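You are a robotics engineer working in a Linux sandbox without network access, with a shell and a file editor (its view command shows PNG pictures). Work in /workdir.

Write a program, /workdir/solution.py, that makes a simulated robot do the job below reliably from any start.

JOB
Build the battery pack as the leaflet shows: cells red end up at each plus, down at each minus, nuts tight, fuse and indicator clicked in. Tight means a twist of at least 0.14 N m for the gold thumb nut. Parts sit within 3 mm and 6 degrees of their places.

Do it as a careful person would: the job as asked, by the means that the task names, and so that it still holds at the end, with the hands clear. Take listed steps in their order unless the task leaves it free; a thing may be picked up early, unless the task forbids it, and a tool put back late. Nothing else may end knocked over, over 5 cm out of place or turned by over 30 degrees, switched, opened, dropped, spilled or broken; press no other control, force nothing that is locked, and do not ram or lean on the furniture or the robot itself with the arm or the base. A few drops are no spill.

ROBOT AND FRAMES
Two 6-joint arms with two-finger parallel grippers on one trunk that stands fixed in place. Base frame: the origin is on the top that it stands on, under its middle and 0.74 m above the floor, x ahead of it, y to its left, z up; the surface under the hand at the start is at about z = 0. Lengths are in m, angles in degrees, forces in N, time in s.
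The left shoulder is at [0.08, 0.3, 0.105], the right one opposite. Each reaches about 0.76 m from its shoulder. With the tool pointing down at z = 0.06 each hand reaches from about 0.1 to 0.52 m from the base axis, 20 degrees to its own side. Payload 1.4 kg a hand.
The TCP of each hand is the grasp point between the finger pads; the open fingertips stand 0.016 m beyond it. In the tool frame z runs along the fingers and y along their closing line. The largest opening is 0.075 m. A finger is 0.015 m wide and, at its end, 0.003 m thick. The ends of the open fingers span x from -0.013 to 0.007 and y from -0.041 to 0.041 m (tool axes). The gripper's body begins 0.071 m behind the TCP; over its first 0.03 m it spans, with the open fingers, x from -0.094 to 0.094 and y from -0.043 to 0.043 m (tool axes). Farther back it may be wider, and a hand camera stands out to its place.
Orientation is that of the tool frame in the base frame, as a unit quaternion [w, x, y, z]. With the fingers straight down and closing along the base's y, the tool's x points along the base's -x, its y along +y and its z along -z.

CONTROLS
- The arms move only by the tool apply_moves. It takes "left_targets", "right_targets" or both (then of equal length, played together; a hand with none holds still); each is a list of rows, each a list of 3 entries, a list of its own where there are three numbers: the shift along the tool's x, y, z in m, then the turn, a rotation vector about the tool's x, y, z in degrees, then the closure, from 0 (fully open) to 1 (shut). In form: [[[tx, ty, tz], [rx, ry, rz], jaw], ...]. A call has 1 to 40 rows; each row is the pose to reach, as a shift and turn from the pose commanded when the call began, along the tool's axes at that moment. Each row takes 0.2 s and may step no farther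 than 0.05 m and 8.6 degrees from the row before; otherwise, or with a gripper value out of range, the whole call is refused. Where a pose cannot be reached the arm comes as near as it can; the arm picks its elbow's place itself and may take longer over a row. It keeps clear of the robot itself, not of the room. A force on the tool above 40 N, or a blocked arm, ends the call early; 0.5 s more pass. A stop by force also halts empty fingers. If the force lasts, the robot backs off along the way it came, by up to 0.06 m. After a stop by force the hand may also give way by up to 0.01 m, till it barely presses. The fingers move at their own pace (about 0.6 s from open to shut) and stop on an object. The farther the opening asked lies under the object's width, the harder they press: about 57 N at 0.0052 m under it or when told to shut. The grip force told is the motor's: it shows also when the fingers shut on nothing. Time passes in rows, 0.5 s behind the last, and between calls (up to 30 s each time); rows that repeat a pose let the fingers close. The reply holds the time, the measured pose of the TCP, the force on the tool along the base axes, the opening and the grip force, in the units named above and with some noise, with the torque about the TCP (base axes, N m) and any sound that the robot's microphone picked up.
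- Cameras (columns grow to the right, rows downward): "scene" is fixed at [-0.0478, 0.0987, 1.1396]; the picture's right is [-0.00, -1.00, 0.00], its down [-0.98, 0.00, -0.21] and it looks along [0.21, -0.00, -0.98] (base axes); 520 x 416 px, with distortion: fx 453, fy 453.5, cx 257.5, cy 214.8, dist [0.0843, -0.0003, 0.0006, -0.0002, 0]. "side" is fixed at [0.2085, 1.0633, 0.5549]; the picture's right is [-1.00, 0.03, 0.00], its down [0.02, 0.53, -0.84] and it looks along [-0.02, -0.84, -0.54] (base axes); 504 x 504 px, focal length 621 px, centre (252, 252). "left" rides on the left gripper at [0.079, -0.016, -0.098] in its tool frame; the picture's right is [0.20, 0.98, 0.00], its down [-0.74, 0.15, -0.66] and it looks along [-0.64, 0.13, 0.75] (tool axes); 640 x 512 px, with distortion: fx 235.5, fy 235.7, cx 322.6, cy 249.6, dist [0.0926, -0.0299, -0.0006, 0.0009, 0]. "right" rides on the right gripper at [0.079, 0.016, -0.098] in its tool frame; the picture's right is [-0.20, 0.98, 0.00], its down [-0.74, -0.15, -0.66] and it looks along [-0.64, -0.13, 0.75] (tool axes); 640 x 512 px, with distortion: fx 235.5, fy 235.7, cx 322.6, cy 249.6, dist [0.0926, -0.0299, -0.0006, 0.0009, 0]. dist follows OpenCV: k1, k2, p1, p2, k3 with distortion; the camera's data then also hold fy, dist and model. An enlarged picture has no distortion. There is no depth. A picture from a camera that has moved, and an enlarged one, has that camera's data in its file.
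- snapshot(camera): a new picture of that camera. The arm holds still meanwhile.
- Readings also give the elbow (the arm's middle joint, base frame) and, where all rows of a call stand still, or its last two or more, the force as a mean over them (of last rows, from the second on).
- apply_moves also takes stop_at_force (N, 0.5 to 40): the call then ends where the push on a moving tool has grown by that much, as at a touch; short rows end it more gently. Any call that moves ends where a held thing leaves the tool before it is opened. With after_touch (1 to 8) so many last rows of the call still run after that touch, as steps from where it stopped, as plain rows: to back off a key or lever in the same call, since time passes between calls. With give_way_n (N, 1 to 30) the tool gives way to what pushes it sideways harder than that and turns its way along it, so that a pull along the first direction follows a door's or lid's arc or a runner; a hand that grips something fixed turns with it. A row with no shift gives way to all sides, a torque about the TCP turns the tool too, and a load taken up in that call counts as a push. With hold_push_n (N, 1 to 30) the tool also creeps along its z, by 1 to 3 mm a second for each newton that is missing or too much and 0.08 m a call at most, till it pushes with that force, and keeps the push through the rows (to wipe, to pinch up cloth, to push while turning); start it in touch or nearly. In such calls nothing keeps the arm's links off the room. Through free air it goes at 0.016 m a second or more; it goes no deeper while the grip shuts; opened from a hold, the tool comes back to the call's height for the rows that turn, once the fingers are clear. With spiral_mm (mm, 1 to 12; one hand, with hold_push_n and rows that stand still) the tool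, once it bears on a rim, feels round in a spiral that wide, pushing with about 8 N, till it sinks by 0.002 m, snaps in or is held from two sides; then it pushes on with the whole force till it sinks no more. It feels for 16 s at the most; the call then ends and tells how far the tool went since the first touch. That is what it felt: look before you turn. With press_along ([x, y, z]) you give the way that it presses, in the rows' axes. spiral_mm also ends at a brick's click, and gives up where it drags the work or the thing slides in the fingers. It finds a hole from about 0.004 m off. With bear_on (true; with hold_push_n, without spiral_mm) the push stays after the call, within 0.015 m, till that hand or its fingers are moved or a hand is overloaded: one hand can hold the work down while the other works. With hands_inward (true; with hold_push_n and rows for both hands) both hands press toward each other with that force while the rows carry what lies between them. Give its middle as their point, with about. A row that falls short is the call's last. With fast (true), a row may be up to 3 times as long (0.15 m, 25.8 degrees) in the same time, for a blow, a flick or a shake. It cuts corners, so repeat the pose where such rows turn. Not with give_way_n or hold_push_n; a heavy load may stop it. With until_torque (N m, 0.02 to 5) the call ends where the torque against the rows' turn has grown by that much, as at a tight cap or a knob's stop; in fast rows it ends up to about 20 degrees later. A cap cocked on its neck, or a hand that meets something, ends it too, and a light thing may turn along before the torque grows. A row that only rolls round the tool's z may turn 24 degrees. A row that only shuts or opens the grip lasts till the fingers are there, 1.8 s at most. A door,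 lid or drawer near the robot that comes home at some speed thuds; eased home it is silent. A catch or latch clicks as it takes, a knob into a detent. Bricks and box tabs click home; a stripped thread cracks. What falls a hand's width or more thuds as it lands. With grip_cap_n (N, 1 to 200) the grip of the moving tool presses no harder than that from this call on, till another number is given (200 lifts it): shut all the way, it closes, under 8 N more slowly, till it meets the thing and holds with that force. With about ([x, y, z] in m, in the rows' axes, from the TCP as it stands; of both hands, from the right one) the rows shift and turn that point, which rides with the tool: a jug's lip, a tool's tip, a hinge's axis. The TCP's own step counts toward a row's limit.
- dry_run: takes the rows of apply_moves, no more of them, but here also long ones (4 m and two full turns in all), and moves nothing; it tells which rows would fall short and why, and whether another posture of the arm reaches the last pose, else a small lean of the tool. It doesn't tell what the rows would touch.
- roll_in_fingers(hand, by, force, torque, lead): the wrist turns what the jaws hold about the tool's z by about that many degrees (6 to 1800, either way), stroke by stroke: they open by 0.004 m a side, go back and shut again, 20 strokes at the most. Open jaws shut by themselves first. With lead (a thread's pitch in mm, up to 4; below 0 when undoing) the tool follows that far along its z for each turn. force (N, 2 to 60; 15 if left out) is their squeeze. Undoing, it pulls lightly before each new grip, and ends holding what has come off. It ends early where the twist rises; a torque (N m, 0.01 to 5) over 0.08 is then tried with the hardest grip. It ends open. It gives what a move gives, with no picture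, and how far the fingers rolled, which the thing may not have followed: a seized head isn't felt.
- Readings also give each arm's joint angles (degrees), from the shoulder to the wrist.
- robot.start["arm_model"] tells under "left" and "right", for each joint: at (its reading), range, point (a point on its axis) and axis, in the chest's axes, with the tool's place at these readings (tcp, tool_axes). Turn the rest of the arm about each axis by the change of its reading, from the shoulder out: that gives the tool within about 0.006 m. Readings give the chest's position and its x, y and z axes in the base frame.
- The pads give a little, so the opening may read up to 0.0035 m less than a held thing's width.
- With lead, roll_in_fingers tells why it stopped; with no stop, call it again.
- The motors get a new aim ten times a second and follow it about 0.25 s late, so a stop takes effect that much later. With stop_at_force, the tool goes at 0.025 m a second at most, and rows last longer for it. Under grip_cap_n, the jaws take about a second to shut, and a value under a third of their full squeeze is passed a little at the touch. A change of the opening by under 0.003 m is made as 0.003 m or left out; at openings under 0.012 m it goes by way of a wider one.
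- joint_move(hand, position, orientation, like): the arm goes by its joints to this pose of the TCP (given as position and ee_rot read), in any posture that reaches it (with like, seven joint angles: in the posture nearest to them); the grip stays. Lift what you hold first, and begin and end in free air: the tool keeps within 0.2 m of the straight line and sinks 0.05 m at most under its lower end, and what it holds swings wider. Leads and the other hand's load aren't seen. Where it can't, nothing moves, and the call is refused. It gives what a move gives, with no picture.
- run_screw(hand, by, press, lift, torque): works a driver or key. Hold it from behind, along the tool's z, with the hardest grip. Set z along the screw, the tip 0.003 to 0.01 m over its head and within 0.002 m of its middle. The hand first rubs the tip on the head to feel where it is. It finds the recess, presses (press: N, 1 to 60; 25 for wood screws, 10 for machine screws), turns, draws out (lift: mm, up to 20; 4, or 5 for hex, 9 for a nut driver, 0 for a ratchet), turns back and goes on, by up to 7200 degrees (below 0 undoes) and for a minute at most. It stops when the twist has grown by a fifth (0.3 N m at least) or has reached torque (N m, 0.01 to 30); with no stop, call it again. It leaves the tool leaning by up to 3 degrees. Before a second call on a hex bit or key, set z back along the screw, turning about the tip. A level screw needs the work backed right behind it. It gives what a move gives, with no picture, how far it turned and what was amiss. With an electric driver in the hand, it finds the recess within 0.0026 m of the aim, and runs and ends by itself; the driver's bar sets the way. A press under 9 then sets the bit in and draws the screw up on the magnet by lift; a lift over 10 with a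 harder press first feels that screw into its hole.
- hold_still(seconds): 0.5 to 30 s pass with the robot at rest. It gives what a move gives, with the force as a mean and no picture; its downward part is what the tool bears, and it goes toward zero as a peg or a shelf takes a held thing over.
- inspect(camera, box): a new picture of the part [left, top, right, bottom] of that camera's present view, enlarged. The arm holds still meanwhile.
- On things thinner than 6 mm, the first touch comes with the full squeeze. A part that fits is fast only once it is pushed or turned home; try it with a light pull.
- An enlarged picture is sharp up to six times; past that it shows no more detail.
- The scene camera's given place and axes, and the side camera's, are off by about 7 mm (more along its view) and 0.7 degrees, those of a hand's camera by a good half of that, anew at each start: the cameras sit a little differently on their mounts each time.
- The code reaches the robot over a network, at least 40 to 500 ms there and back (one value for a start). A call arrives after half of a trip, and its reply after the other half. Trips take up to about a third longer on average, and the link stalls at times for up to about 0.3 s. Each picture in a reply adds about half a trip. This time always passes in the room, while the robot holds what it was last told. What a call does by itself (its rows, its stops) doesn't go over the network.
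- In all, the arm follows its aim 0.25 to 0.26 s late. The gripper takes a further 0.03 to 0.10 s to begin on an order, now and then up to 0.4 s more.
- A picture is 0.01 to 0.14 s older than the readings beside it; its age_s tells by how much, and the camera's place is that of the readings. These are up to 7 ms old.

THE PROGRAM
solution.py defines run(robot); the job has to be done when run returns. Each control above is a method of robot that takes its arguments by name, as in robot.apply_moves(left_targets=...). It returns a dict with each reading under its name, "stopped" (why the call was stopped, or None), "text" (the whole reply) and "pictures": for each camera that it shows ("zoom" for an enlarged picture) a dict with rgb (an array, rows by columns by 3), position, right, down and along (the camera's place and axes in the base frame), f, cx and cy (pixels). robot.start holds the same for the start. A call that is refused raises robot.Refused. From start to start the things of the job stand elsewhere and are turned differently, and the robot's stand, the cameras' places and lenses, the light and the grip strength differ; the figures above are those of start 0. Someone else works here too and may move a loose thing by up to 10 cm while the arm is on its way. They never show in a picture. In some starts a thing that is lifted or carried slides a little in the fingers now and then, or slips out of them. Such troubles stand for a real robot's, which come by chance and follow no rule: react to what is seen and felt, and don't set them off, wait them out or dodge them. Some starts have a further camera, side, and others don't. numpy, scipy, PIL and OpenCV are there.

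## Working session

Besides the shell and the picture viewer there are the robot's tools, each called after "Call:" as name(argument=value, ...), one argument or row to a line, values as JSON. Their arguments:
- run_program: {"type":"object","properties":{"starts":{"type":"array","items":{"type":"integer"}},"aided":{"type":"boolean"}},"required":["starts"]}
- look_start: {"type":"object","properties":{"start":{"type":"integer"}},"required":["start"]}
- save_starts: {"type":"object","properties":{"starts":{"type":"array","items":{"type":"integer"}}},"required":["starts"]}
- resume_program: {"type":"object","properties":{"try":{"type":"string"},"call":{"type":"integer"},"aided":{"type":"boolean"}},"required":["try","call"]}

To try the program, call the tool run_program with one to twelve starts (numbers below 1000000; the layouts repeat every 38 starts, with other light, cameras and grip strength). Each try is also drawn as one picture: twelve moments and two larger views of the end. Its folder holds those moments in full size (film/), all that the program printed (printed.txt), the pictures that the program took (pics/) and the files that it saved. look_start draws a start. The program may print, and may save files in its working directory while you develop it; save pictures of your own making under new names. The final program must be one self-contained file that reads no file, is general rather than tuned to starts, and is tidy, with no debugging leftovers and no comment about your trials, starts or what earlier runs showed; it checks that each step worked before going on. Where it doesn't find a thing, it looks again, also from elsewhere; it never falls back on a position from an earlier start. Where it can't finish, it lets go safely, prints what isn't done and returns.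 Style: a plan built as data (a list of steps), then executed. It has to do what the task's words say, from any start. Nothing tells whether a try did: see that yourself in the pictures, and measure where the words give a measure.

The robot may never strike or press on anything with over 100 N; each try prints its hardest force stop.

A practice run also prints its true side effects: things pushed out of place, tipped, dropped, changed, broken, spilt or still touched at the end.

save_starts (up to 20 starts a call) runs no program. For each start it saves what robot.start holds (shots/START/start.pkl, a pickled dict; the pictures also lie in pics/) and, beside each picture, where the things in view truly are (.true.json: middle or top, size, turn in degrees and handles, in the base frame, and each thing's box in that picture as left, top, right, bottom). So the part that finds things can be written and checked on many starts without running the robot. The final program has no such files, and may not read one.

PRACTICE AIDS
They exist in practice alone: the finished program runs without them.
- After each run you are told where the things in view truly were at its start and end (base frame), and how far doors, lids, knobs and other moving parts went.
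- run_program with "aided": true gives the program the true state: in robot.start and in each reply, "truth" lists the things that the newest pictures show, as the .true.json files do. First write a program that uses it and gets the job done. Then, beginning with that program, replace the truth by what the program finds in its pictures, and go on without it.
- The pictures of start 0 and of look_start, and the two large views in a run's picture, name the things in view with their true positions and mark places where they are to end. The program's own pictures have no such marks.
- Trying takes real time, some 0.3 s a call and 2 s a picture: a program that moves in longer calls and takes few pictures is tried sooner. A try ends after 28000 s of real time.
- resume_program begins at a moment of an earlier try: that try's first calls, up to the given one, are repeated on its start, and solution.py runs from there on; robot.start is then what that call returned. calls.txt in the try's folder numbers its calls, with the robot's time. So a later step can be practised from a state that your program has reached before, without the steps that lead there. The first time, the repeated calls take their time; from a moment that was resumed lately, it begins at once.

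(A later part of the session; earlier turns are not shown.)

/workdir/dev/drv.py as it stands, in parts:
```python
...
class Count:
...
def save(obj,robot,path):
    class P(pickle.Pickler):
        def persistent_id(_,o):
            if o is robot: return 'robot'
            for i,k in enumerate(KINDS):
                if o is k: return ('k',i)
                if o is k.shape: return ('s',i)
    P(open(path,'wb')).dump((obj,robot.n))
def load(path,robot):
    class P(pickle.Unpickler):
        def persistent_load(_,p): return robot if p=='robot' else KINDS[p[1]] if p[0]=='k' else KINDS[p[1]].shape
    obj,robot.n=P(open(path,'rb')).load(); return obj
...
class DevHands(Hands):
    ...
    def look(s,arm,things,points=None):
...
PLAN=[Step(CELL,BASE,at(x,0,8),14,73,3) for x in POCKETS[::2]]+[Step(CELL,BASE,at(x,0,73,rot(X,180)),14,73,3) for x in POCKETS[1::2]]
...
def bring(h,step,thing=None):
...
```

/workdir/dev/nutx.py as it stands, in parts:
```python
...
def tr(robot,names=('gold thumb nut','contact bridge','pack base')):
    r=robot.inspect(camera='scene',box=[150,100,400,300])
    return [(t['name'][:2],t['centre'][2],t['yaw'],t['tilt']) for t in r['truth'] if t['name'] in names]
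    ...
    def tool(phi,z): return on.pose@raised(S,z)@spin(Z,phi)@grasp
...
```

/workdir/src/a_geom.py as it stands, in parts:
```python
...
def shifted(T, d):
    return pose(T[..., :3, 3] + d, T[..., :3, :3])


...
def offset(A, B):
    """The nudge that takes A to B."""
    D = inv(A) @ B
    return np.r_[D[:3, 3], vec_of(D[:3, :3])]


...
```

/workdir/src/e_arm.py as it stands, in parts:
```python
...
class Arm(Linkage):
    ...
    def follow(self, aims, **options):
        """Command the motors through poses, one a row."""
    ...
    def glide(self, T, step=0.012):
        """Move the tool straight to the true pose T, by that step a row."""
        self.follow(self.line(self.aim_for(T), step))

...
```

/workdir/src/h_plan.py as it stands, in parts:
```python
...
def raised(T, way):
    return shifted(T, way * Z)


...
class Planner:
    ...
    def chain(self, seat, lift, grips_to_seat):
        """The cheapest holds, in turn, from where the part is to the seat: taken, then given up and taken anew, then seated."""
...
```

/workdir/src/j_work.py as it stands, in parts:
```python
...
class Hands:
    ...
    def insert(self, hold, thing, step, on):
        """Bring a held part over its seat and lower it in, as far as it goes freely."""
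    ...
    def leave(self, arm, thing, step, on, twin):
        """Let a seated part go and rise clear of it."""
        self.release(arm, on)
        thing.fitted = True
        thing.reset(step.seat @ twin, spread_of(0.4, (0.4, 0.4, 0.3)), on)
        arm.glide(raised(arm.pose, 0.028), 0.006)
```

```bash
cd /workdir && cat src/j_work.py dev/drv.py dev/nutx.py dev/off.py; cat solution.py
```

```text
from h_plan import *

# -------------------------------------------------------------- the handwork

PARKED = np.array([-60.0, -32, 108, 80, 90, 0])
SEEN, HIDDEN, MISSING = "seen", "hidden", "missing"


class Moved(Trouble):
    """A thing is not where the plan took it to be."""


def doubts_about(thing):
    """How far a thing may have gone since it was last seen: a little, or more."""
    if isinstance(thing.parent, Arm):
        A = adjoint(inv(thing.T) @ pose((0, 0, 0.008)))
        return [A @ spread_of(*sizes) @ A.T for sizes in (((1.2, 0.4, 1.2), (1, 2, 1)), ((4, 0.6, 4), (2, 10, 2)))]
    R = thing.pose[:3, :3]
    yaw = 0.01 if thing.kind.round and abs(R[2, 2]) > 0.9 else 1
    if thing.fitted:
        return [spread_of(0.3, (0.3, 0.3, 0.2 * yaw), R), spread_of((1, 1, 3), (2, 2, yaw), R)]
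    return [spread_of((1.5, 1.5, 0.3), (0.3, 0.3, 1.5 * yaw), R), spread_of((10, 10, 1.5), (1.5, 1.5, 12 * yaw), R)]


def corners_of(things):
    return np.vstack([carry(thing.pose, thing.shape.corners) for thing in things])


class Hands:
    """Takes parts up, passes them on and puts them down, looking at each stage."""

    def __init__(self, bench, eyes):
        self.bench, self.eyes = bench, eyes

    def look(self, arm, things, points=None):
        """Measure things with a hand's camera, and tell for each whether it is seen, hidden or missing."""
        view = self.eyes.close_up(arm.side, corners_of(things) if points is None else points, 0.014)
        found = []
        for thing in things:
            fit = self.eyes.measure(view, thing, doubts_about(thing))
            found.append(HIDDEN if fit.count < 25 else SEEN if fit.score >= GOOD_FIT else MISSING)
        return found

    def park(self, arm):
        if np.abs(arm.q - PARKED).max() > 6:
            self.bench.travel(arm, PARKED)

    def go(self, arm, T, opening=None):
        q = arm.readings_for(T)
        if arm.chain.room(q) < 0.3:
            raise Moved(f"the {arm.side} arm doesn't reach")
        self.bench.travel(arm, q, opening)

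    def sight(self, arm, thing):
        """Look at the part that a hand is about to take."""
        before = carry(thing.pose, thing.shape.corners)
        if self.look(arm, [thing])[0] != SEEN:
            thing.lost = True
            raise Trouble(f"the {thing.kind.name} is not where it was")
        if np.linalg.norm(carry(thing.pose, thing.shape.corners) - before, axis=1).max() > 0.014:
            raise Moved(f"the {thing.kind.name} lies a little elsewhere")

    def grasp(self, hold, thing, away, way):
        """Come in on a part from so far away, and shut the fingers on it."""
        arm = hold.arm

        def tool(distance):
            return away(thing.pose @ hold.grasp, distance)

        self.go(arm, tool(way), hold.opening)
        self.sight(arm, thing)
        arm.glide(tool(0.02), 0.008)
        arm.settle(tool(0.02), within=0.001, tries=2)
        self.sight(arm, thing)
        arm.glide(tool(0), 0.005)
        arm.settle(tool(0), within=0.0009, tries=3)
        arm.set_jaws(0)
        if not -0.0045 < arm.width - hold.grip.width < 0.003:
            arm.set_jaws(hold.opening)
            arm.glide(away(arm.pose, way), 0.008)
            thing.loosen(doubts_about(thing)[1])
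            raise Trouble(f"the fingers shut to {in_mm(arm.width)} mm on the {thing.kind.name}")
        pads, meant = pose((0, 0, 0.016 - hold.grip.depth)), inv(hold.grasp)
        slip = offset(pads, inv(arm.pose) @ thing.pose @ hold.grasp @ pads) * [1, 0, 1, 0, 1, 0]
        T = nudge(pads, slip) @ inv(pads) @ meant
        A = adjoint(inv(T) @ pads)
        thing.reset(T, A @ spread_of((0.7, 0.3, 0.7), (1, 1.5, 1)) @ A.T, arm)
        arm.held, arm.grip = thing, hold.grip

    def check_held(self, arm):
        thing = arm.held
        if arm.width < arm.grip.width - 0.006:
            raise Trouble(f"the {thing.kind.name} has slipped out")
        self.look(arm, [thing])

    def release(self, arm, parent=None):
        thing = arm.held
        thing.attach(parent)
        arm.held = None
        arm.set_jaws(arm.grip.width + JAW_SPARE)
        return thing

    def take(self, hold, thing):
        arm = hold.arm
        self.park(self.bench.other(arm))
        self.grasp(hold, thing, raised, HOVER)
        arm.glide(raised(arm.pose, HOVER), 0.006)
        self.check_held(arm)

    def stand(self, hold, thing):
        """Put a held part down on the table."""
        arm = hold.arm
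        self.park(self.bench.other(arm))
        self.go(arm, raised(hold.tool, HOVER))
        self.check_held(arm)
        place = hold.place @ hold.twin
        tool = place @ inv(thing.T)
        arm.glide(raised(tool, 0.008), 0.008)
        arm.settle(raised(tool, 0.008), within=0.001, tries=2)
        arm.glide(raised(tool, -0.004), 0.003)
        self.release(arm)
        thing.reset(shifted(place, (thing.pose - place)[:3, 3] * [1, 1, 0]), 2 * doubts_about(thing)[0])
        arm.glide(raised(arm.pose, HOVER), 0.006)
        self.sight(arm, thing)

    def pass_on(self, give, take, thing):
        """Pass a held part to the other hand."""
        giver, taker = give.arm, take.arm
        self.park(taker)
        self.go(giver, give.tool)
        self.check_held(giver)
        self.grasp(take, thing, backed, AIR_BACK)
        giver.held = None
        giver.set_jaws(give.opening)
        giver.glide(backed(giver.pose, AIR_BACK), 0.008)
        self.check_held(taker)

    def pack(self):
        return [thing for thing in self.bench.things if thing.kind is BASE or thing.fitted]

    def insert(self, hold, thing, step, on):
        """Bring a held part over its seat and lower it in, as far as it goes freely."""
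        arm = hold.arm
        bottom = thing.shape.corners[(thing.shape.corners @ step.seat[2, :3]).argsort()[:24]]

        def tool(height):
            return raised(on.pose @ step.seat @ hold.twin, height) @ inv(thing.T)

        def height():
            return (inv(on.pose) @ thing.pose)[2, 3] - step.seat[2, 3]

        def survey(near):
            points = carry(thing.pose, thing.shape.corners)
            points = np.vstack([points, points - height() * Z]) if near else corners_of(self.pack() + [thing])
            found = self.look(arm, [thing] + self.pack(), np.vstack([points + 0.025, points - 0.025]) if near else points)
            if found[1] == MISSING and not near:
                self.pack()[0].lost = True
                raise Trouble("the base is not where it was")

        self.park(self.bench.other(arm))
        self.go(arm, tool(step.clear))
        self.check_held(arm)
        survey(False)
        if thing.shape.radius > 0.05:
            arm.glide(tool(step.clear + 0.004) @ pose((0, 0.035 * np.sign(arm.camera.T[1, 3]), 0)), 0.01)
            survey(False)
        arm.glide(tool(step.clear), 0.006)
        arm.settle(tool(step.clear), carry(thing.T, bottom), within=0.001, tries=3)
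        wander = np.zeros(3)
        for attempt in range(7):
            over = step.mouth + 0.0035
            arm.glide(tool(over), 0.005)
            arm.settle(tool(over), carry(thing.T, bottom), within=0.0007, tries=2)
            survey(True)
            arm.settle(shifted(tool(over), wander), carry(thing.T, bottom), within=0.0005, tries=5)
            arm.glide(shifted(tool(step.mouth - 0.009), wander), 0.002)
            self.note("first", height(), arm)
            if height() < step.mouth - 0.0025:
                arm.glide(tool(step.let_go - 0.004), 0.003)
                self.note("down", height(), arm)
                if height() > step.let_go + 0.002:
                    arm.glide(tool(step.let_go - 0.008), 0.002)
            survey(True)
            self.note("seen", height(), arm)
            if height() < step.let_go + 0.0025:
                return
            wander = np.r_[self.bench.rng.normal(0, 0.0003 * attempt, 2), 0]
        arm.glide(tool(step.clear), 0.005)
        raise Trouble(f"the {thing.kind.name} does not go in")

    def note(self, *_):
        pass

    def leave(self, arm, thing, step, on, twin):
        """Let a seated part go and rise clear of it."""
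        self.release(arm, on)
        thing.fitted = True
        thing.reset(step.seat @ twin, spread_of(0.4, (0.4, 0.4, 0.3)), on)
        arm.glide(raised(arm.pose, 0.028), 0.006)
import sys,pickle,time,json,os,io,traceback
sys.path[:0]=['/workdir/src','/workdir/dev']
from j_work import *
from geo import draw
from off import KN,truth_pose,truth,fill,spots_of,name
np.set_printoptions(precision=2,suppress=True,linewidth=170)
U=np.array([1000]*3+[57.296]*3)
KINDS=[BASE,CELL,SPACER,BRIDGE,NUT,FUSE,INDICATOR]
class Count:
    def __init__(s,robot,n=0): s._r=robot; s.n=n; s.start=robot.start; s.Refused=robot.Refused; s.last=None; s.t=0
    def __getattr__(s,k):
        f=getattr(s._r,k)
        def g(**a):
            s.n+=1; r=f(**a); s.last=r; s.t=r.get('t',s.t); return r
        return g
def save(obj,robot,path):
    class P(pickle.Pickler):
        def persistent_id(_,o):
            if o is robot: return 'robot'
            for i,k in enumerate(KINDS):
                if o is k: return ('k',i)
                if o is k.shape: return ('s',i)
    P(open(path,'wb')).dump((obj,robot.n))
def load(path,robot):
    class P(pickle.Unpickler):
        def persistent_load(_,p): return robot if p=='robot' else KINDS[p[1]] if p[0]=='k' else KINDS[p[1]].shape
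    obj,robot.n=P(open(path,'rb')).load(); return obj
LOG=True
class DevHands(Hands):
    n=0
    def look(s,arm,things,points=None):
        e=s.eyes; side=arm.side; m=e.measure; out=[]; st={}
        def measure(v,th,d):
            before=inv(e.cameras[side].pose)@th.pose; f=m(v,th,d); now=inv(e.cameras[side].pose)@th.pose; st['v']=v
            c=th.shape.middle; dd=(e.cameras[side].pose[:3,:3]@(carry(now,c)-carry(before,c)))*1000
            if f.count>=25: out.append('%s %.2f/%d d%.1f a%.1f'%(th.kind.name[:3],f.score,f.count,np.linalg.norm(dd),gap(now,before)[1]))
            return f
        e.measure=measure
        try: r=Hands.look(s,arm,things,points)
        finally: del e.measure
        im=None
        for th in things: im=draw(st['v'],th.shape,inv(e.cameras[side].pose)@th.pose,e.hiders(side,th),im=im)
        if LOG:
            v=st['v']; back=inv(e.cameras[side].pose)
            pickle.dump(dict(rgb=v.rgb,f=v.f,c=v.c,dist=v.dist,side=side,open=arm.opening,tool=back@arm.pose,cam=e.cameras[side].pose,things=[(t.kind.name,back@t.pose,t in things,t.fitted,t.parent is arm) for t in s.bench.things]),open('v%03d.pkl'%s.n,'wb'))
        cv2.imwrite('v%03d.jpg'%s.n,im); print('    v%d c%d'%(s.n,s.bench.robot.n),side[0],'; '.join(out),flush=True); s.n+=1
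        return r
    def note(s,tag,h,arm): print('   ',tag,'%.1f'%(h*1000),'F',arm.force,flush=True)
class Step:
    def __init__(s,kind,on,seat,mouth,clear,let_go): s.kind,s.on,s.seat,s.mouth,s.clear,s.let_go=kind,on,seat,mouth*MM,clear*MM,let_go*MM
PLAN=[Step(CELL,BASE,at(x,0,8),14,73,3) for x in POCKETS[::2]]+[Step(CELL,BASE,at(x,0,73,rot(X,180)),14,73,3) for x in POCKETS[1::2]]
PLAN+=[Step(SPACER,BASE,at(0,0,48),44,54,1),Step(BRIDGE,BASE,at(0,0,73),19,30,1)]+[Step(NUT,BASE,at(x,0,83),9,21,6) for x in STUDS]
PLAN+=[Step(FUSE,BRIDGE,at(FUSE_X,0,3),7,19,4),Step(INDICATOR,BRIDGE,at(INDICATOR_X,0,4),6,19,4)]
def survey(h,arm,things,n,dmax=0.28):
    b,e=h.bench,h.eyes; rng=b.rng; pts=corners_of(things); c=pts.mean(0); lens=e.lenses[arm.side]
    for k in range(n):
        for _ in range(100000):
            T=pose([*(c[:2]+rng.uniform(-.2,.2,2)),rng.uniform(0.05,0.2)],rot([*rng.normal(size=2),0],rng.uniform(0,45))@rot(Z,rng.uniform(-180,180))@DOWN)
            loc=carry(inv(T@arm.camera.T),pts); uv=lens.pixels(loc)
            if loc[:,2].min()<0.05 or np.linalg.norm(loc.mean(0))>dmax or not(lens.within(uv,40).all() and uv[:,1].max()<235): continue
            q=arm.readings_for(T)
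            if arm.chain.room(q)>4 and b.own_room(arm,q,arm.opening)[0]>0.022: break
        b.travel(arm,q); h.look(arm,things)
def setup(robot,start):
    b=Bench(robot); e=Eyes(b); fill(b,truth(start)); h=DevHands(b,e); base=[t for t in b.things if t.kind is BASE][0]
    b.furniture+=[(Shape([block(0,0,0,250,200,600,'none')]),flat(.6,0,0,0))]
    for a in b.arms:
        a.take_aim(); a.glide(shifted(a.pose,[-0.1,0,0.04]),0.03); e.check_fingers(a)
    for a in b.arms: h.park(b.other(a)); survey(h,a,[base],2)
    return h
def bring(h,step,thing=None):
    b=h.bench; on=[t for t in b.things if t.kind is step.on][0]
    th=thing or min((t for t in b.things if t.kind is step.kind and not t.fitted),key=lambda t:np.linalg.norm(t.pose[:2,3]-[.1,-.3]))
    for _ in range(12):
        c=Planner(b,th,spots_of(b)).chain(on.pose@step.seat,step.clear,lambda g:True)
        print('  plan',th.kind.name,name(c[0])+''.join(('~' if g.in_air else '_')+name(t) for g,t in zip(c[1:-1:2],c[2::2])),'c',b.robot.n,'t',b.robot.t,flush=True)
        try:
            if th.parent is None: h.take(c[0],th); print('    in hand',offset(inv(c[0].grasp),th.T)*U,c[0].arm.width)
            elif len(c)==2: h.insert(c[1],th,step,on); return c[1],th,on
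            elif c[1].in_air: h.pass_on(c[1],c[2],th); print('    in hand',offset(inv(c[2].grasp),th.T)*U,c[2].arm.width)
            else: h.stand(c[1],th)
        except Moved as e: print('  moved',e)
def do(h,k):
    step=PLAN[k]; hold,th,on=bring(h,step); h.leave(hold.arm,th,step,on,hold.twin); h.look(hold.arm,[th]); print('  home off',offset(step.seat@hold.twin,th.T)*U)
    save(h,h.bench.robot,'s%d.pkl'%k); print('STEP',k,'call',h.bench.robot.n,'t',h.bench.robot.t,flush=True)
from drv import *
def sweep(h,a,nut,grasp):
    turns=np.arange(0,720,6.); T=nut.pose@spin(Z,turns)@grasp; q=a.readings_for(T)
    ok=(a.chain.room(q)>3)&(h.bench.room(a,q,36,h.bench.obstacles([nut]))>0.001)&np.r_[True,np.abs(np.diff(q,axis=0)).max(1)<30]
    best=(0,0); n=0
    for i,o in enumerate(ok):
        n=n+1 if o else 0; best=max(best,(n,i))
    return turns[best[1]],turns[best[1]-best[0]+1]
def tr(robot,names=('gold thumb nut','contact bridge','pack base')):
    r=robot.inspect(camera='scene',box=[150,100,400,300])
    return [(t['name'][:2],t['centre'][2],t['yaw'],t['tilt']) for t in r['truth'] if t['name'] in names]
def screw(h,a,th,total,lim=None,cap=200,step=16,first=True):
    b=h.bench; robot=b.robot; on=[t for t in b.things if t.kind is BASE][0]; bridge=[t for t in b.things if t.kind is BRIDGE][0]
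    grasp=NUT.grips[0].T; hi,lo=sweep(h,a,th,grasp); S=th.T.copy(); p0=hi; done=0
    def tool(phi,z): return on.pose@raised(S,z)@spin(Z,phi)@grasp
    def turn(p0,p1,z0,z1,per=8,**o):
        n=math.ceil(abs(p1-p0)/per); a.follow([a.aim_for(tool(p,z)) for p,z in zip(np.linspace(p0,p1,n+1)[1:],np.linspace(z0,z1,n+1)[1:])],**o)
    h.park(b.other(a)); h.go(a,tool(p0,.025),.036); h.look(a,[on,bridge,th]); a.glide(tool(p0,0),.005); end=False; print('NUT',th.T[0,3],total)
    while not end:
        a.settle(tool(p0,0),within=.001,tries=2); a.set_jaws(0,grip_cap_n=cap); p=p0; out=[]; a.trim[:]=0
        if lim is None:
            p=max(lo,p0-(total-done)); turn(p0,p,-.003,-.003,16,fast=True); done+=p0-p; end=done>=total-1; out.append('%.2f'%a.torque[2])
        else:
          while abs(p-p0)<hi-lo-step and not end:
            turn(p,p-step,-.003,-.003); p-=step; done+=step; out.append('%.2f'%a.torque[2]); end=a.torque[2]>lim or done>=abs(total)
        a.set_jaws(.036); S[2,3]-=(p0-p)/360e3; th.T=S.copy(); turn(p,p0,.002,.002,24,fast=True)
        th.loosen(spread_of((.05,.05,.5),(.1,.1,.01))); h.look(a,[on,bridge,th],corners_of([th]))
        print(' '.join(out),'turned',p0-p,'h %.2f'%(th.T[2,3]*1000),tr(robot)); S[2,3]=th.T[2,3]
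    a.glide(raised(a.pose,.025),.006); a.set_jaws(.036,grip_cap_n=200)
import sys,pickle,time,json,os
sys.path[:0]=['/workdir/src','/workdir/dev']
from h_plan import *
np.set_printoptions(precision=2,suppress=True,linewidth=170)
KN={'pack base':BASE,'lithium cell':CELL,'spacer frame':SPACER,'contact bridge':BRIDGE,'gold thumb nut':NUT,'plug-in fuse':FUSE,'charge indicator':INDICATOR}
def truth_pose(t):
    k=KN[t['name']]; c=np.array(t['centre']); h=k.shape.corners[:,2].max()/2
    return flat(*c,t['yaw'])@spin(X,t['tilt'])@pose((0,0,-h))
class Fake:
    def __init__(s,n): s.start=pickle.load(open(f'/workdir/shots/{n}/start.pkl','rb'))
def truth(n):
    seen={}
    for cam in('scene','side','left','right'):
        p=f'/workdir/shots/{n}/pics/000_{cam}.true.json'
        if os.path.exists(p):
            for t in json.load(open(p))['things']: seen[t['name'],tuple(t['centre'])]=t
    return list(seen.values())
def fill(b,things):
    for t in things:
        if t['name'] in KN:
            k=KN[t['name']]; T=truth_pose(t)
            b.add(k,T,spread_of((2,2,.5),(.3,.3,.01 if k.round else 1.5) if k not in(FUSE,INDICATOR) else 4,T[:3,:3]))
        elif t['name'] not in('leaflet',):
            l,w,h=np.array(t['size'])*1000
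            b.furniture.append((Shape([block(0,0,-h/2,h/2,l,w,'none')]),flat(*t['centre'],t['yaw'])))
def spots_of(b):
    def f(kind):
        g=np.array([[x,y,0.004] for x in np.arange(.12,.46,.025) for y in np.arange(-.45,.6,.025)])
        r=kind.shape.radius if kind.shape.radius>.05 else 0.012
        room=nearest(g[:,None],np.array([r+0.02]),b.obstacles())
        return g[room>0.02][:,:2]
    return f
STEPS=[(CELL,at(x,0,8),.073) for x in POCKETS[::2]]+[(CELL,at(x,0,73,rot(X,180)),.073) for x in POCKETS[1::2]]+[(SPACER,at(0,0,48),.054),(BRIDGE,at(0,0,73),.03)]+[(NUT,at(x,0,88),.016) for x in STUDS]+[(FUSE,at(FUSE_X,0,76),.019),(INDICATOR,at(INDICATOR_X,0,77),.019)]
def name(h):
    T=h.grip.T; return '%s%+d@%d'%(h.arm.side[0].upper(),round(math.degrees(math.atan2(-T[0,2]-T[1,2],-T[2,2]))),(T@[0,0,.012,1])[0 if h.grip.width==.03 else 2]*1000)
if __name__=='__main__':
  for n in map(int,sys.argv[1:]):
    b=Bench(Fake(n)); fill(b,truth(n)); base=[t for t in b.things if t.kind is BASE][0]; out=[]
    for kind,S,lift in STEPS:
        th=min((t for t in b.things if t.kind is kind and not t.fitted),key=lambda t:np.linalg.norm(t.pose[:2,3]-[.1,-.3]))
        t0=time.time(); p=Planner(b,th,spots_of(b))
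        try:
            c=p.chain(base.pose@S,lift,lambda g:True)
            out.append('%s %s %.1f/%.0fs'%(kind.name[:3],name(c[0])+''.join(('~' if g.in_air else '_')+name(t) for g,t in zip(c[1:-1:2],c[2::2])),p.total,time.time()-t0))
        except Trouble as e: out.append('!!'+str(e)+' %.0fs'%(time.time()-t0))
        th.T=base.pose@S; th.fitted=True
    print(n,' | '.join(out),flush=True)
import sys; sys.path.insert(0,'/workdir/dev')
from nutx import *
def run(robot):
    robot=Count(robot); h=load('/workdir/runs/016_start4/s8.pkl',robot); b=h.bench; L,R=b.arms
    A=[t for t in b.things if t.kind is NUT and t.fitted][0]; B=[t for t in b.things if t.kind is NUT and not t.fitted][0]
    screw(h,R,A,460,cap=15)
    step=PLAN[9]; step.let_go=0.0055
    try: hold,th,on=bring(h,step)
    except Trouble:
        B.reset(flat(.113,.029,0,0),spread_of((3,3,.3),(.3,.3,.01))); hold,th,on=bring(h,step)
    h.leave(hold.arm,B,step,on,hold.twin); B.T=raised(B.T,.005); print(tr(robot))
    screw(h,L,B,1850,cap=15)
    save(h,robot,'t%d.pkl'%robot.n)
    screw(h,L,B,900,.24); screw(h,R,A,500,.24,step=8); screw(h,L,B,40,.3,step=8)
    save(h,robot,'s9.pkl'); print('CALL',robot.n)
```

View /workdir/start0/pics/000_scene.png

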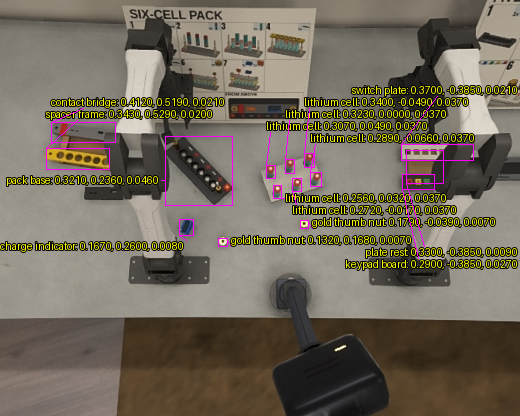

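```bash
cd /workdir; ls runs; ls shots/4 shots/4/pics; cat shots/4/pics/000_scene.true.json | head -c 2500; cat dev/geo.py dev/mont.py
```

```text
002_start1
004_start0
005_start0
006_start0
007_start0
008_start0
009_start0
010_start14
011_start7
012_start7
013_start7
014_start4
015_start4
016_start4
017_start4
018_start4
019_start4
020_start4
shots/4:
pics
start.pkl

shots/4/pics:
000_left.json
000_left.png
000_left.true.json
000_right.json
000_right.png
000_right.true.json
000_scene.json
000_scene.png
000_scene.true.json
000_side.json
000_side.png
000_side.true.json
{"time_s": 0.0, "things": [{"name": "pack base", "centre": [0.264, 0.012, 0.046], "size": [0.196, 0.068, 0.092], "yaw": 93.0, "tilt": 0, "foot_top_z": [0.0, 0.092], "box": [193, 201, 290, 292]}, {"name": "lithium cell", "centre": [0.353, -0.147, 0.037], "size": [0.018, 0.018, 0.065], "yaw": -65.0, "tilt": 0, "foot_top_z": [0.004, 0.069], "box": [328, 259, 343, 277]}, {"name": "lithium cell", "centre": [0.375, -0.194, 0.037], "size": [0.018, 0.018, 0.065], "yaw": -65.0, "tilt": 0, "foot_top_z": [0.004, 0.069], "box": [355, 270, 371, 287]}, {"name": "lithium cell", "centre": [0.397, -0.242, 0.037], "size": [0.018, 0.018, 0.065], "yaw": -65.0, "tilt": 0, "foot_top_z": [0.004, 0.069], "box": [382, 281, 400, 298]}, {"name": "lithium cell", "centre": [0.402, -0.125, 0.037], "size": [0.018, 0.018, 0.065], "yaw": -65.0, "tilt": 0, "foot_top_z": [0.004, 0.069], "box": [338, 233, 352, 251]}, {"name": "lithium cell", "centre": [0.424, -0.172, 0.037], "size": [0.018, 0.018, 0.065], "yaw": -65.0, "tilt": 0, "foot_top_z": [0.004, 0.069], "box": [364, 243, 380, 261]}, {"name": "lithium cell", "centre": [0.446, -0.219, 0.037], "size": [0.018, 0.018, 0.065], "yaw": -65.0, "tilt": 0, "foot_top_z": [0.004, 0.069], "box": [391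, 254, 409, 271]}, {"name": "spacer frame", "centre": [0.382, 0.33, 0.02], "size": [0.184, 0.03, 0.008], "yaw": -100.0, "tilt": 0, "foot_top_z": [0.016, 0.024], "box": [157, 66, 207, 137]}, {"name": "contact bridge", "centre": [0.451, 0.318, 0.021], "size": [0.184, 0.03, 0.01], "yaw": -100.0, "tilt": 0, "foot_top_z": [0.016, 0.026], "box": [184, 60, 236, 120]}, {"name": "gold thumb nut", "centre": [0.186, 0.005, 0.007], "size": [0.021, 0.021, 0.013], "yaw": 18.0, "tilt": 0, "foot_top_z": [0.0, 0.013], "box": [207, 269, 218, 281]}, {"name": "gold thumb nut", "centre": [0.182, -0.107, 0.007], "size": [0.021, 0.021, 0.013], "yaw": -96.0, "tilt": 0, "foot_top_z": [0.0, 0.013], "box": [246, 314, 258, 326]}, {"name": "plug-in fuse", "centre": [0.234, 0.372, 0.005], "size": [0.026, 0.01, 0.024], "yaw": 91.0, "tilt": 88, "foot_top_z": [-0.001, 0.01], "box": [105, 125, 121, 140]}, {"name": "charge indicator", "centre": [0.308, 0.294, 0.008], "size": [0.036, 0.022, 0.02], "yaw": -123.0, "tilt": 23, "foot_top_z": [-0.006, 0.021], "box": [155, 125, 170, 146]}, {"name": "frame rest", "centre": [0.417, 0.324, 0.008], "size": [0.132, 0.104, 0.016], "yaw": -100.0, "tilt": 0, "foot_top_z": [0.0, 0.016], "box": [157, 67, 221, 133]}, {"name": "cell block", "centre": [0.4, import sys,glob,pickle,time; sys.path[:0]=['/workdir/src','/workdir/dev']
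from b_sight import *
from mont import mont
np.set_printoptions(precision=3,suppress=True,linewidth=200)
def cross_mark(x,y,z,l,w):
    a,b=l/2,w/2
    return np.array([[x+i,y+j,z] for i,j in((a,b),(b,b),(b,a),(-b,a),(-b,b),(-a,b),(-a,-b),(-b,-b),(-b,-a),(b,-a),(b,-b),(a,-b))])
BASE=dict(pz=5,pr=5,pb=0.5,bl=140,bw=26,bz=17,pitch=23,disc=4.5,dz=5,mouth=9.6,mz=15.5,sx=82,hexr=5.5,hexz=48,sr=3,my=-23.5,ml=12,mw=3,nl=12,nw=3,tx=-87,ty=-23,tl=14,tz=12,td=3.5,ph=0,tip=2)
def base(g):
    g=type('G',(),g)
    xs=(np.arange(6)-2.5)*g.pitch
    S=[block(0,0,0,g.pz,196,68,'dark',g.pr,g.pb),block(0,0,g.pz,g.bz,g.bl,g.bw,'dark'),block(g.tx,g.ty,g.pz,g.tz,g.tl,g.tl,'red',1.5,0.5)]
    for x in(-g.sx,g.sx): S+=[turned(x,0,[(g.pz,g.hexr),(g.hexz,g.hexr)],'gold',6,g.ph),turned(x,0,[(g.hexz,g.sr),(90,g.sr),(92,g.tip)],'any',16)]
    M=[Mark(ring(x,0,g.dz,g.disc),'bright',ring(x,0,g.mz,g.mouth)) for x in xs]
    M+=[Mark(cross_mark(x,g.my,g.pz,g.ml,g.mw),'red') if i%2==0 else Mark(oblong(x,g.my,g.pz,g.nl,g.nw),'bright') for i,x in enumerate(xs)]
    M+=[Mark(ring(g.tx,g.ty,g.tz,g.td),'bright')]
    return Shape(S,M)
def draw(view,shape,T,others=(),scale=1,im=None,col=(0,255,0)):
    if im is None: im=cv2.resize(view.rgb[:,:,::-1],None,fx=scale,fy=scale,interpolation=cv2.INTER_CUBIC)
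    p,n,c=outlines(view,shape,T,others,spacing=4/scale*1.5)
    if len(p):
      for u,v in (view.pixels(carry(T,p))+0.5)*scale-0.5: cv2.circle(im,(int(round(u*8)),int(round(v*8))),6,col,-1,cv2.LINE_AA,3)
    return im
def cam_spread(T,shift,turn):
    A=adjoint(inv(T)); return A@spread_of(shift,turn)@A.T
if __name__=='__main__':
    log=pickle.load(open('runs/007_start0/log.pkl','rb'))
    sh=base(BASE); ims=[];out=[]
    for e in log:
        if e['tag']=='pic' and e['name'].startswith('base'):
            v=View(e['pic']); G=inv(v.pose)@flat(0.321,0.236,0,44)
            t=time.time();f=fit_shape(v,sh,G,cam_spread(G,6,2.5))
            D=inv(G@inv(f.T)); 
            print(e['name'],round(f.score,2),f.count,round(time.time()-t,2),offset(v.pose,flat(0.321,0.236,0,44)@inv(f.T))*([1000]*3+[57.3]*3))
            ims.append(draw(v,sh,f.T,im=draw(v,sh,G,col=(255,0,255))));out.append((e,f.T))
    mont(ims[:6],3,'view/a.png'); pickle.dump(out,open('dev/basefits.pkl','wb'))
import sys,cv2,numpy as np
def mont(ims,cols,out,scale=1):
    ims=[cv2.imread(i) if isinstance(i,str) else i for i in ims]
    ims=[cv2.resize(i,None,fx=scale,fy=scale,interpolation=cv2.INTER_AREA if scale<1 else cv2.INTER_CUBIC) for i in ims]
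    h=max(i.shape[0] for i in ims);w=max(i.shape[1] for i in ims)
    rows=(len(ims)+cols-1)//cols
    s=np.zeros((h*rows,w*cols,3),np.uint8)
    for k,i in enumerate(ims): s[k//cols*h:k//cols*h+i.shape[0],k%cols*w:k%cols*w+i.shape[1]]=i
    cv2.imwrite(out,s)
if __name__=='__main__':
    mont(sys.argv[4:],int(sys.argv[2]),sys.argv[1],float(sys.argv[3]))
```

```bash
cd /workdir && cat > solution.py <<'EOF'
import sys; sys.path.insert(0,'/workdir/dev')
from nutx import *
def run(robot):
    robot=Count(robot); h=load('/workdir/runs/020_start4/s9.pkl',robot); b=h.bench; L,R=b.arms
    names=('plug-in fuse','charge indicator','contact bridge')
    for k in (10,11):
        step=PLAN[k]
        hold,th,on=bring(h,step); a=hold.arm
        print(tr(robot,names))
        save(h,robot,'t%d.pkl'%robot.n); print('CALL',robot.n)
        def height(): return (inv(on.pose)@th.pose)[2,3]-step.seat[2,3]
        T0=a.pose; z0=a.chain.tool(a.q)[2,3]
        for i in range(12):
            a.follow([shifted(a.aim,-0.004*Z)]*3)
            print(i,'h %.1f'%(height()*1000),'F',a.force,'xy',(a.pose-T0)[:2,3]*1000,[ (k,v) for k,v in a.reply.items() if 'sound' in k or 'heard' in k], 'click' in a.reply['text'])
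            if 'click' in a.reply['text']: print(a.reply['text']); break
            if abs(a.force[2])>32: break
        h.look(a,[th,on]); print('h %.1f'%(height()*1000),tr(robot,names))
        a.glide(raised(a.pose,0.002),.004)
        h.leave(a,th,step,on,hold.twin); h.look(a,[th,on]); print('  home off',offset(step.seat@hold.twin,th.T)*U,tr(robot,names))
        save(h,robot,'s%d.pkl'%k); print('CALL',robot.n)
EOF
tail -3 runs/020_start4/calls.txt
```

```text
654 840.8 s inspect
655 842.2 s apply_moves
656 842.9 s apply_moves
```

Call:
resume_program(
  try="020_start4",
  call=656,
  aided=true,
)

```text
start 4: the program crashed; ended at 928 s after 86 calls; force stops 0; side effects: pack fuse is still touched; picture: runs/021_start4/film.png
truly, at the start (base frame, m): pack base middle [0.264, 0.012, 0.046], turned 93.0 degrees; lithium cell middle [0.353, -0.147, 0.037], turned -65.0 degrees; lithium cell middle [0.375, -0.194, 0.037], turned -65.0 degrees; lithium cell middle [0.397, -0.242, 0.037], turned -65.0 degrees; lithium cell middle [0.402, -0.125, 0.037], turned -65.0 degrees; lithium cell middle [0.424, -0.172, 0.037], turned -65.0 degrees; lithium cell middle [0.446, -0.219, 0.037], turned -65.0 degrees; spacer frame middle [0.382, 0.33, 0.02], turned -100.0 degrees; contact bridge middle [0.451, 0.318, 0.021], turned -100.0 degrees; gold thumb nut middle [0.186, 0.005, 0.007], turned 18.0 degrees; gold thumb nut middle [0.182, -0.107, 0.007], turned -96.0 degrees; plug-in fuse middle [0.234, 0.372, 0.005], turned 91.0 degrees; charge indicator middle [0.308, 0.294, 0.008], turned -123.0 degrees; frame rest middle [0.417, 0.324, 0.008], turned -100.0 degrees; cell block middle [0.4, -0.183, 0.008], turned -65.0 degrees; fuse holder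 middle [0.255, 0.275, 0.005], turned -90.0 degrees
truly, at the end (base frame, m): pack base middle [0.265, 0.011, 0.046], turned 93.0 degrees; lithium cell middle [0.265, 0.0, 0.041], turned 63.0 degrees; lithium cell middle [0.268, -0.046, 0.041], turned 48.0 degrees; lithium cell middle [0.262, 0.046, 0.04], turned -12.0 degrees; lithium cell middle [0.264, 0.023, 0.041], turned 169.0 degrees; lithium cell middle [0.267, -0.023, 0.041], turned -55.0 degrees; lithium cell middle [0.261, 0.069, 0.04], turned -37.0 degrees; spacer frame middle [0.264, 0.011, 0.052], turned -87.0 degrees; contact bridge middle [0.264, 0.011, 0.078], turned 93.0 degrees; gold thumb nut middle [0.26, 0.093, 0.089], turned 56.0 degrees; gold thumb nut middle [0.27, -0.071, 0.09], turned -131.0 degrees; plug-in fuse middle [0.267, -0.024, 0.102], turned 95.0 degrees; charge indicator middle [0.308, 0.294, 0.008], turned -123.0 degrees; cell block middle [0.399, -0.183, 0.008], turned -65.0 degrees; keypad board middle [0.29, -0.585, 0.027], turned -90.0 degrees; plate rest middle [0.33, -0.585, 0.009], turned -90.0 degrees
F [-0.3  0.1  2.9]
    v141 c709 l fus 0.96/58 d0.1 a0.3; bas 0.98/54 d0.3 a0.0; cel 0.91/75 d0.1 a0.0; cel 0.87/67 d0.1 a0.0; cel 0.60/39 d0.0 a0.0; cel 0.90/61 d0.0 a0.0; spa 0.99/125 d0.0 a0.0; bri 0.94/207 d0.1 a0.1; nut 0.84/45 d0.0 a0.1
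    seen 7.3 F [-0.3  0.1  2.9]
    v142 c712 l fus 0.92/67 d0.0 a0.1; bas 0.99/49 d0.3 a0.0; cel 0.86/73 d0.1 a0.0; cel 0.92/66 d0.0 a0.0; cel 0.73/49 d0.1 a0.0; cel 0.88/55 d0.0 a0.0; spa 0.99/127 d0.0 a0.0; bri 0.94/216 d0.0 a0.0; nut 0.81/44 d0.1 a0.0
    first 7.5 F [-3.  -1.1  4.9]
    v143 c719 l fus 0.95/57 d0.0 a0.1; bas 0.97/50 d0.7 a0.0; cel 0.88/77 d0.2 a0.0; cel 0.86/68 d0.1 a0.0; cel 0.63/43 d0.1 a0.0; cel 0.92/57 d0.0 a0.0; spa 0.98/130 d0.1 a0.0; bri 0.96/227 d0.1 a0.0; nut 0.84/45 d0.0 a0.0
    seen 7.3 F [-3.  -1.1  4.9]
    v144 c723 l fus 0.95/64 d0.0 a0.1; bas 1.00/51 d0.3 a0.0; cel 0.90/71 d0.1 a0.0; cel 0.96/63 d0.0 a0.0; cel 0.75/25 d0.1 a0.0; cel 0.77/52 d0.0 a0.0; cel 0.88/54 d0.0 a0.0; spa 1.00/126 d0.0 a0.0; bri 0.93/214 d0.0 a0.0; nut 0.84/42 d0.0 a0.0
    first 7.5 F [0.9 1.3 2.8]
    v145 c730 l fus 0.94/55 d0.0 a0.0; bas 0.99/44 d0.3 a0.0; cel 0.85/78 d0.1 a0.0; cel 0.86/66 d0.1 a0.0; cel 0.51/33 d0.0 a0.0; cel 0.93/60 d0.0 a0.0; spa 0.99/124 d0.0 a0.0; bri 0.97/230 d0.0 a0.0; nut 0.93/46 d0.0 a0.1
    seen 7.3 F [0.9 1.3 2.8]
    v146 c734 l fus 0.94/66 d0.0 a0.1; bas 0.99/52 d0.3 a0.0; cel 0.88/73 d0.1 a0.0; cel 0.87/66 d0.0 a0.0; cel 0.72/51 d0.1 a0.0; cel 0.86/56 d0.0 a0.0; spa 0.99/130 d0.0 a0.0; bri 0.91/218 d0.0 a0.0; nut 0.89/44 d0.1 a0.2
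    first 7.4 F [-0.6 -0.1  2.8]
    v147 c741 l fus 0.94/54 d0.0 a0.2; bas 0.99/49 d0.2 a0.0; cel 0.89/77 d0.1 a0.0; cel 0.81/68 d0.1 a0.0; cel 0.59/40 d0.0 a0.0; cel 0.90/60 d0.0 a0.0; spa 1.00/126 d0.0 a0.0; bri 0.96/233 d0.0 a0.0; nut 0.97/44 d0.1 a0.1
    seen 7.2 F [-0.6 -0.1  2.8]
Traceback (most recent call last):
  File "solution.py", line 8, in run
    hold,th,on=bring(h,step); a=hold.arm
               ~~~~~^^^^^^^^
  File "/workdir/dev/drv.py", line 79, in bring
    elif len(c)==2: h.insert(c[1],th,step,on); return c[1],th,on
                    ~~~~~~~~^^^^^^^^^^^^^^^^^
  File "/workdir/src/j_work.py", line 189, in insert
    raise Trouble(f"the {thing.kind.name} does not go in")
e_arm.Trouble: the fuse does not go in
```

```bash
cd /workdir && cut -c1-220 runs/021_start4/printed.txt | head -24; ls runs/021_start4/*.jpg; cd runs/021_start4; python3 ../../dev/mont.py ../../view/a.png 3 0.8 v134.jpg v135.jpg v136.jpg v140.jpg v146.jpg v147.jpg
```

```text
  plan fuse L-62@17 c 656 t 0
    v129 c658 l fus 0.93/124 d1.3 a0.9
    v130 c661 l fus 0.97/123 d0.8 a2.9
    v131 c665 l fus 0.94/82 d0.6 a2.2
    in hand [-0.02 -0.31  1.18 -2.49 -0.03 -0.35] 0.0248
  plan fuse L+59@16 c 665 t 852.5
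    v132 c667 l fus 0.84/85 d0.3 a0.4
    v133 c668 l fus 0.97/36 d0.0 a0.1; bas 0.67/290 d1.1 a0.2; cel 1.00/35 d0.2 a0.1; cel 0.91/38 d0.2 a0.1; cel 0.92/36 d0.5 a0.1; cel 0.98/29 d0.5 a0.1; cel 1.00/28 d0.0 a0.0; spa 0.98/124 d0.4 a0.1; bri 0.91/181 d0.2 
    v134 c674 l fus 0.90/66 d0.1 a0.3; bas 0.97/51 d0.3 a0.0; cel 0.94/68 d0.1 a0.1; cel 0.95/63 d0.1 a0.0; cel 0.75/51 d0.1 a0.1; cel 0.88/54 d0.0 a0.0; spa 0.99/128 d0.1 a0.1; bri 0.93/212 d0.1 a0.0; nut 0.91/41 d0.2 a
    first 8.0 F [0.  0.3 1.8]
    v135 c681 l fus 0.92/58 d0.1 a0.2; bas 0.98/50 d0.1 a0.0; cel 0.90/74 d0.0 a0.0; cel 0.89/65 d0.1 a0.0; cel 0.68/42 d0.0 a0.0; cel 0.86/57 d0.0 a0.0; spa 0.99/129 d0.1 a0.0; bri 0.94/207 d0.0 a0.0; nut 0.83/45 d0.1 a
    seen 8.0 F [0.  0.3 1.8]
    v136 c684 l fus 0.93/66 d0.1 a0.2; bas 0.98/53 d0.3 a0.0; cel 0.88/69 d0.1 a0.0; cel 0.92/65 d0.0 a0.0; cel 0.74/50 d0.1 a0.0; cel 0.85/55 d0.0 a0.0; spa 1.00/127 d0.0 a0.0; bri 0.95/212 d0.0 a0.0; nut 0.87/44 d0.1 a
    first 6.8 F [-0.7 -0.6  2.7]
    v137 c687 l fus 0.96/56 d0.2 a0.5; bas 0.99/52 d0.1 a0.0; cel 0.90/74 d0.0 a0.0; cel 0.88/65 d0.0 a0.0; cel 0.63/42 d0.0 a0.0; cel 0.88/58 d0.0 a0.0; spa 0.97/128 d0.0 a0.0; bri 0.89/204 d0.0 a0.0; nut 0.82/45 d0.1 a
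    seen 6.7 F [-0.7 -0.6  2.7]
    v138 c691 l fus 0.89/66 d0.0 a0.1; bas 1.00/52 d0.2 a0.0; cel 0.90/72 d0.0 a0.0; cel 0.95/65 d0.0 a0.0; cel 0.81/49 d0.0 a0.0; cel 0.88/56 d0.0 a0.0; spa 1.00/124 d0.0 a0.0; bri 0.94/211 d0.0 a0.0; nut 0.83/42 d0.1 a
    first 7.3 F [-1.5  0.   3.1]
    v139 c698 l fus 0.89/56 d0.0 a0.1; bas 1.00/53 d0.2 a0.0; cel 0.89/76 d0.1 a0.0; cel 0.86/69 d0.1 a0.0; cel 0.58/39 d0.0 a0.0; cel 0.86/59 d0.0 a0.0; spa 0.99/126 d0.1 a0.0; bri 0.96/209 d0.1 a0.1; nut 0.87/45 d0.0 a
    seen 7.3 F [-1.5  0.   3.1]
    v140 c702 l fus 0.89/63 d0.0 a0.1; bas 0.96/47 d0.5 a0.1; cel 0.91/67 d0.1 a0.0; cel 0.94/63 d0.0 a0.0; cel 0.77/29 d0.1 a0.0; cel 0.79/50 d0.0 a0.0; cel 0.89/51 d0.0 a0.0; spa 0.96/124 d0.1 a0.0; bri 0.91/210 d0.0 a
    first 7.3 F [-0.3  0.1  2.9]
    v141 c709 l fus 0.96/58 d0.1 a0.3; bas 0.98/54 d0.3 a0.0; cel 0.91/75 d0.1 a0.0; cel 0.87/67 d0.1 a0.0; cel 0.60/39 d0.0 a0.0; cel 0.90/61 d0.0 a0.0; spa 0.99/125 d0.0 a0.0; bri 0.94/207 d0.1 a0.1; nut 0.84/45 d0.0 a
    seen 7.3 F [-0.3  0.1  2.9]
runs/021_start4/v129.jpg
runs/021_start4/v130.jpg
runs/021_start4/v131.jpg
runs/021_start4/v132.jpg
runs/021_start4/v133.jpg
runs/021_start4/v134.jpg
runs/021_start4/v135.jpg
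runs/021_start4/v136.jpg
runs/021_start4/v137.jpg
runs/021_start4/v138.jpg
runs/021_start4/v139.jpg
runs/021_start4/v140.jpg
runs/021_start4/v141.jpg
runs/021_start4/v142.jpg
runs/021_start4/v143.jpg
runs/021_start4/v144.jpg
runs/021_start4/v145.jpg
runs/021_start4/v146.jpg
runs/021_start4/v147.jpg
```

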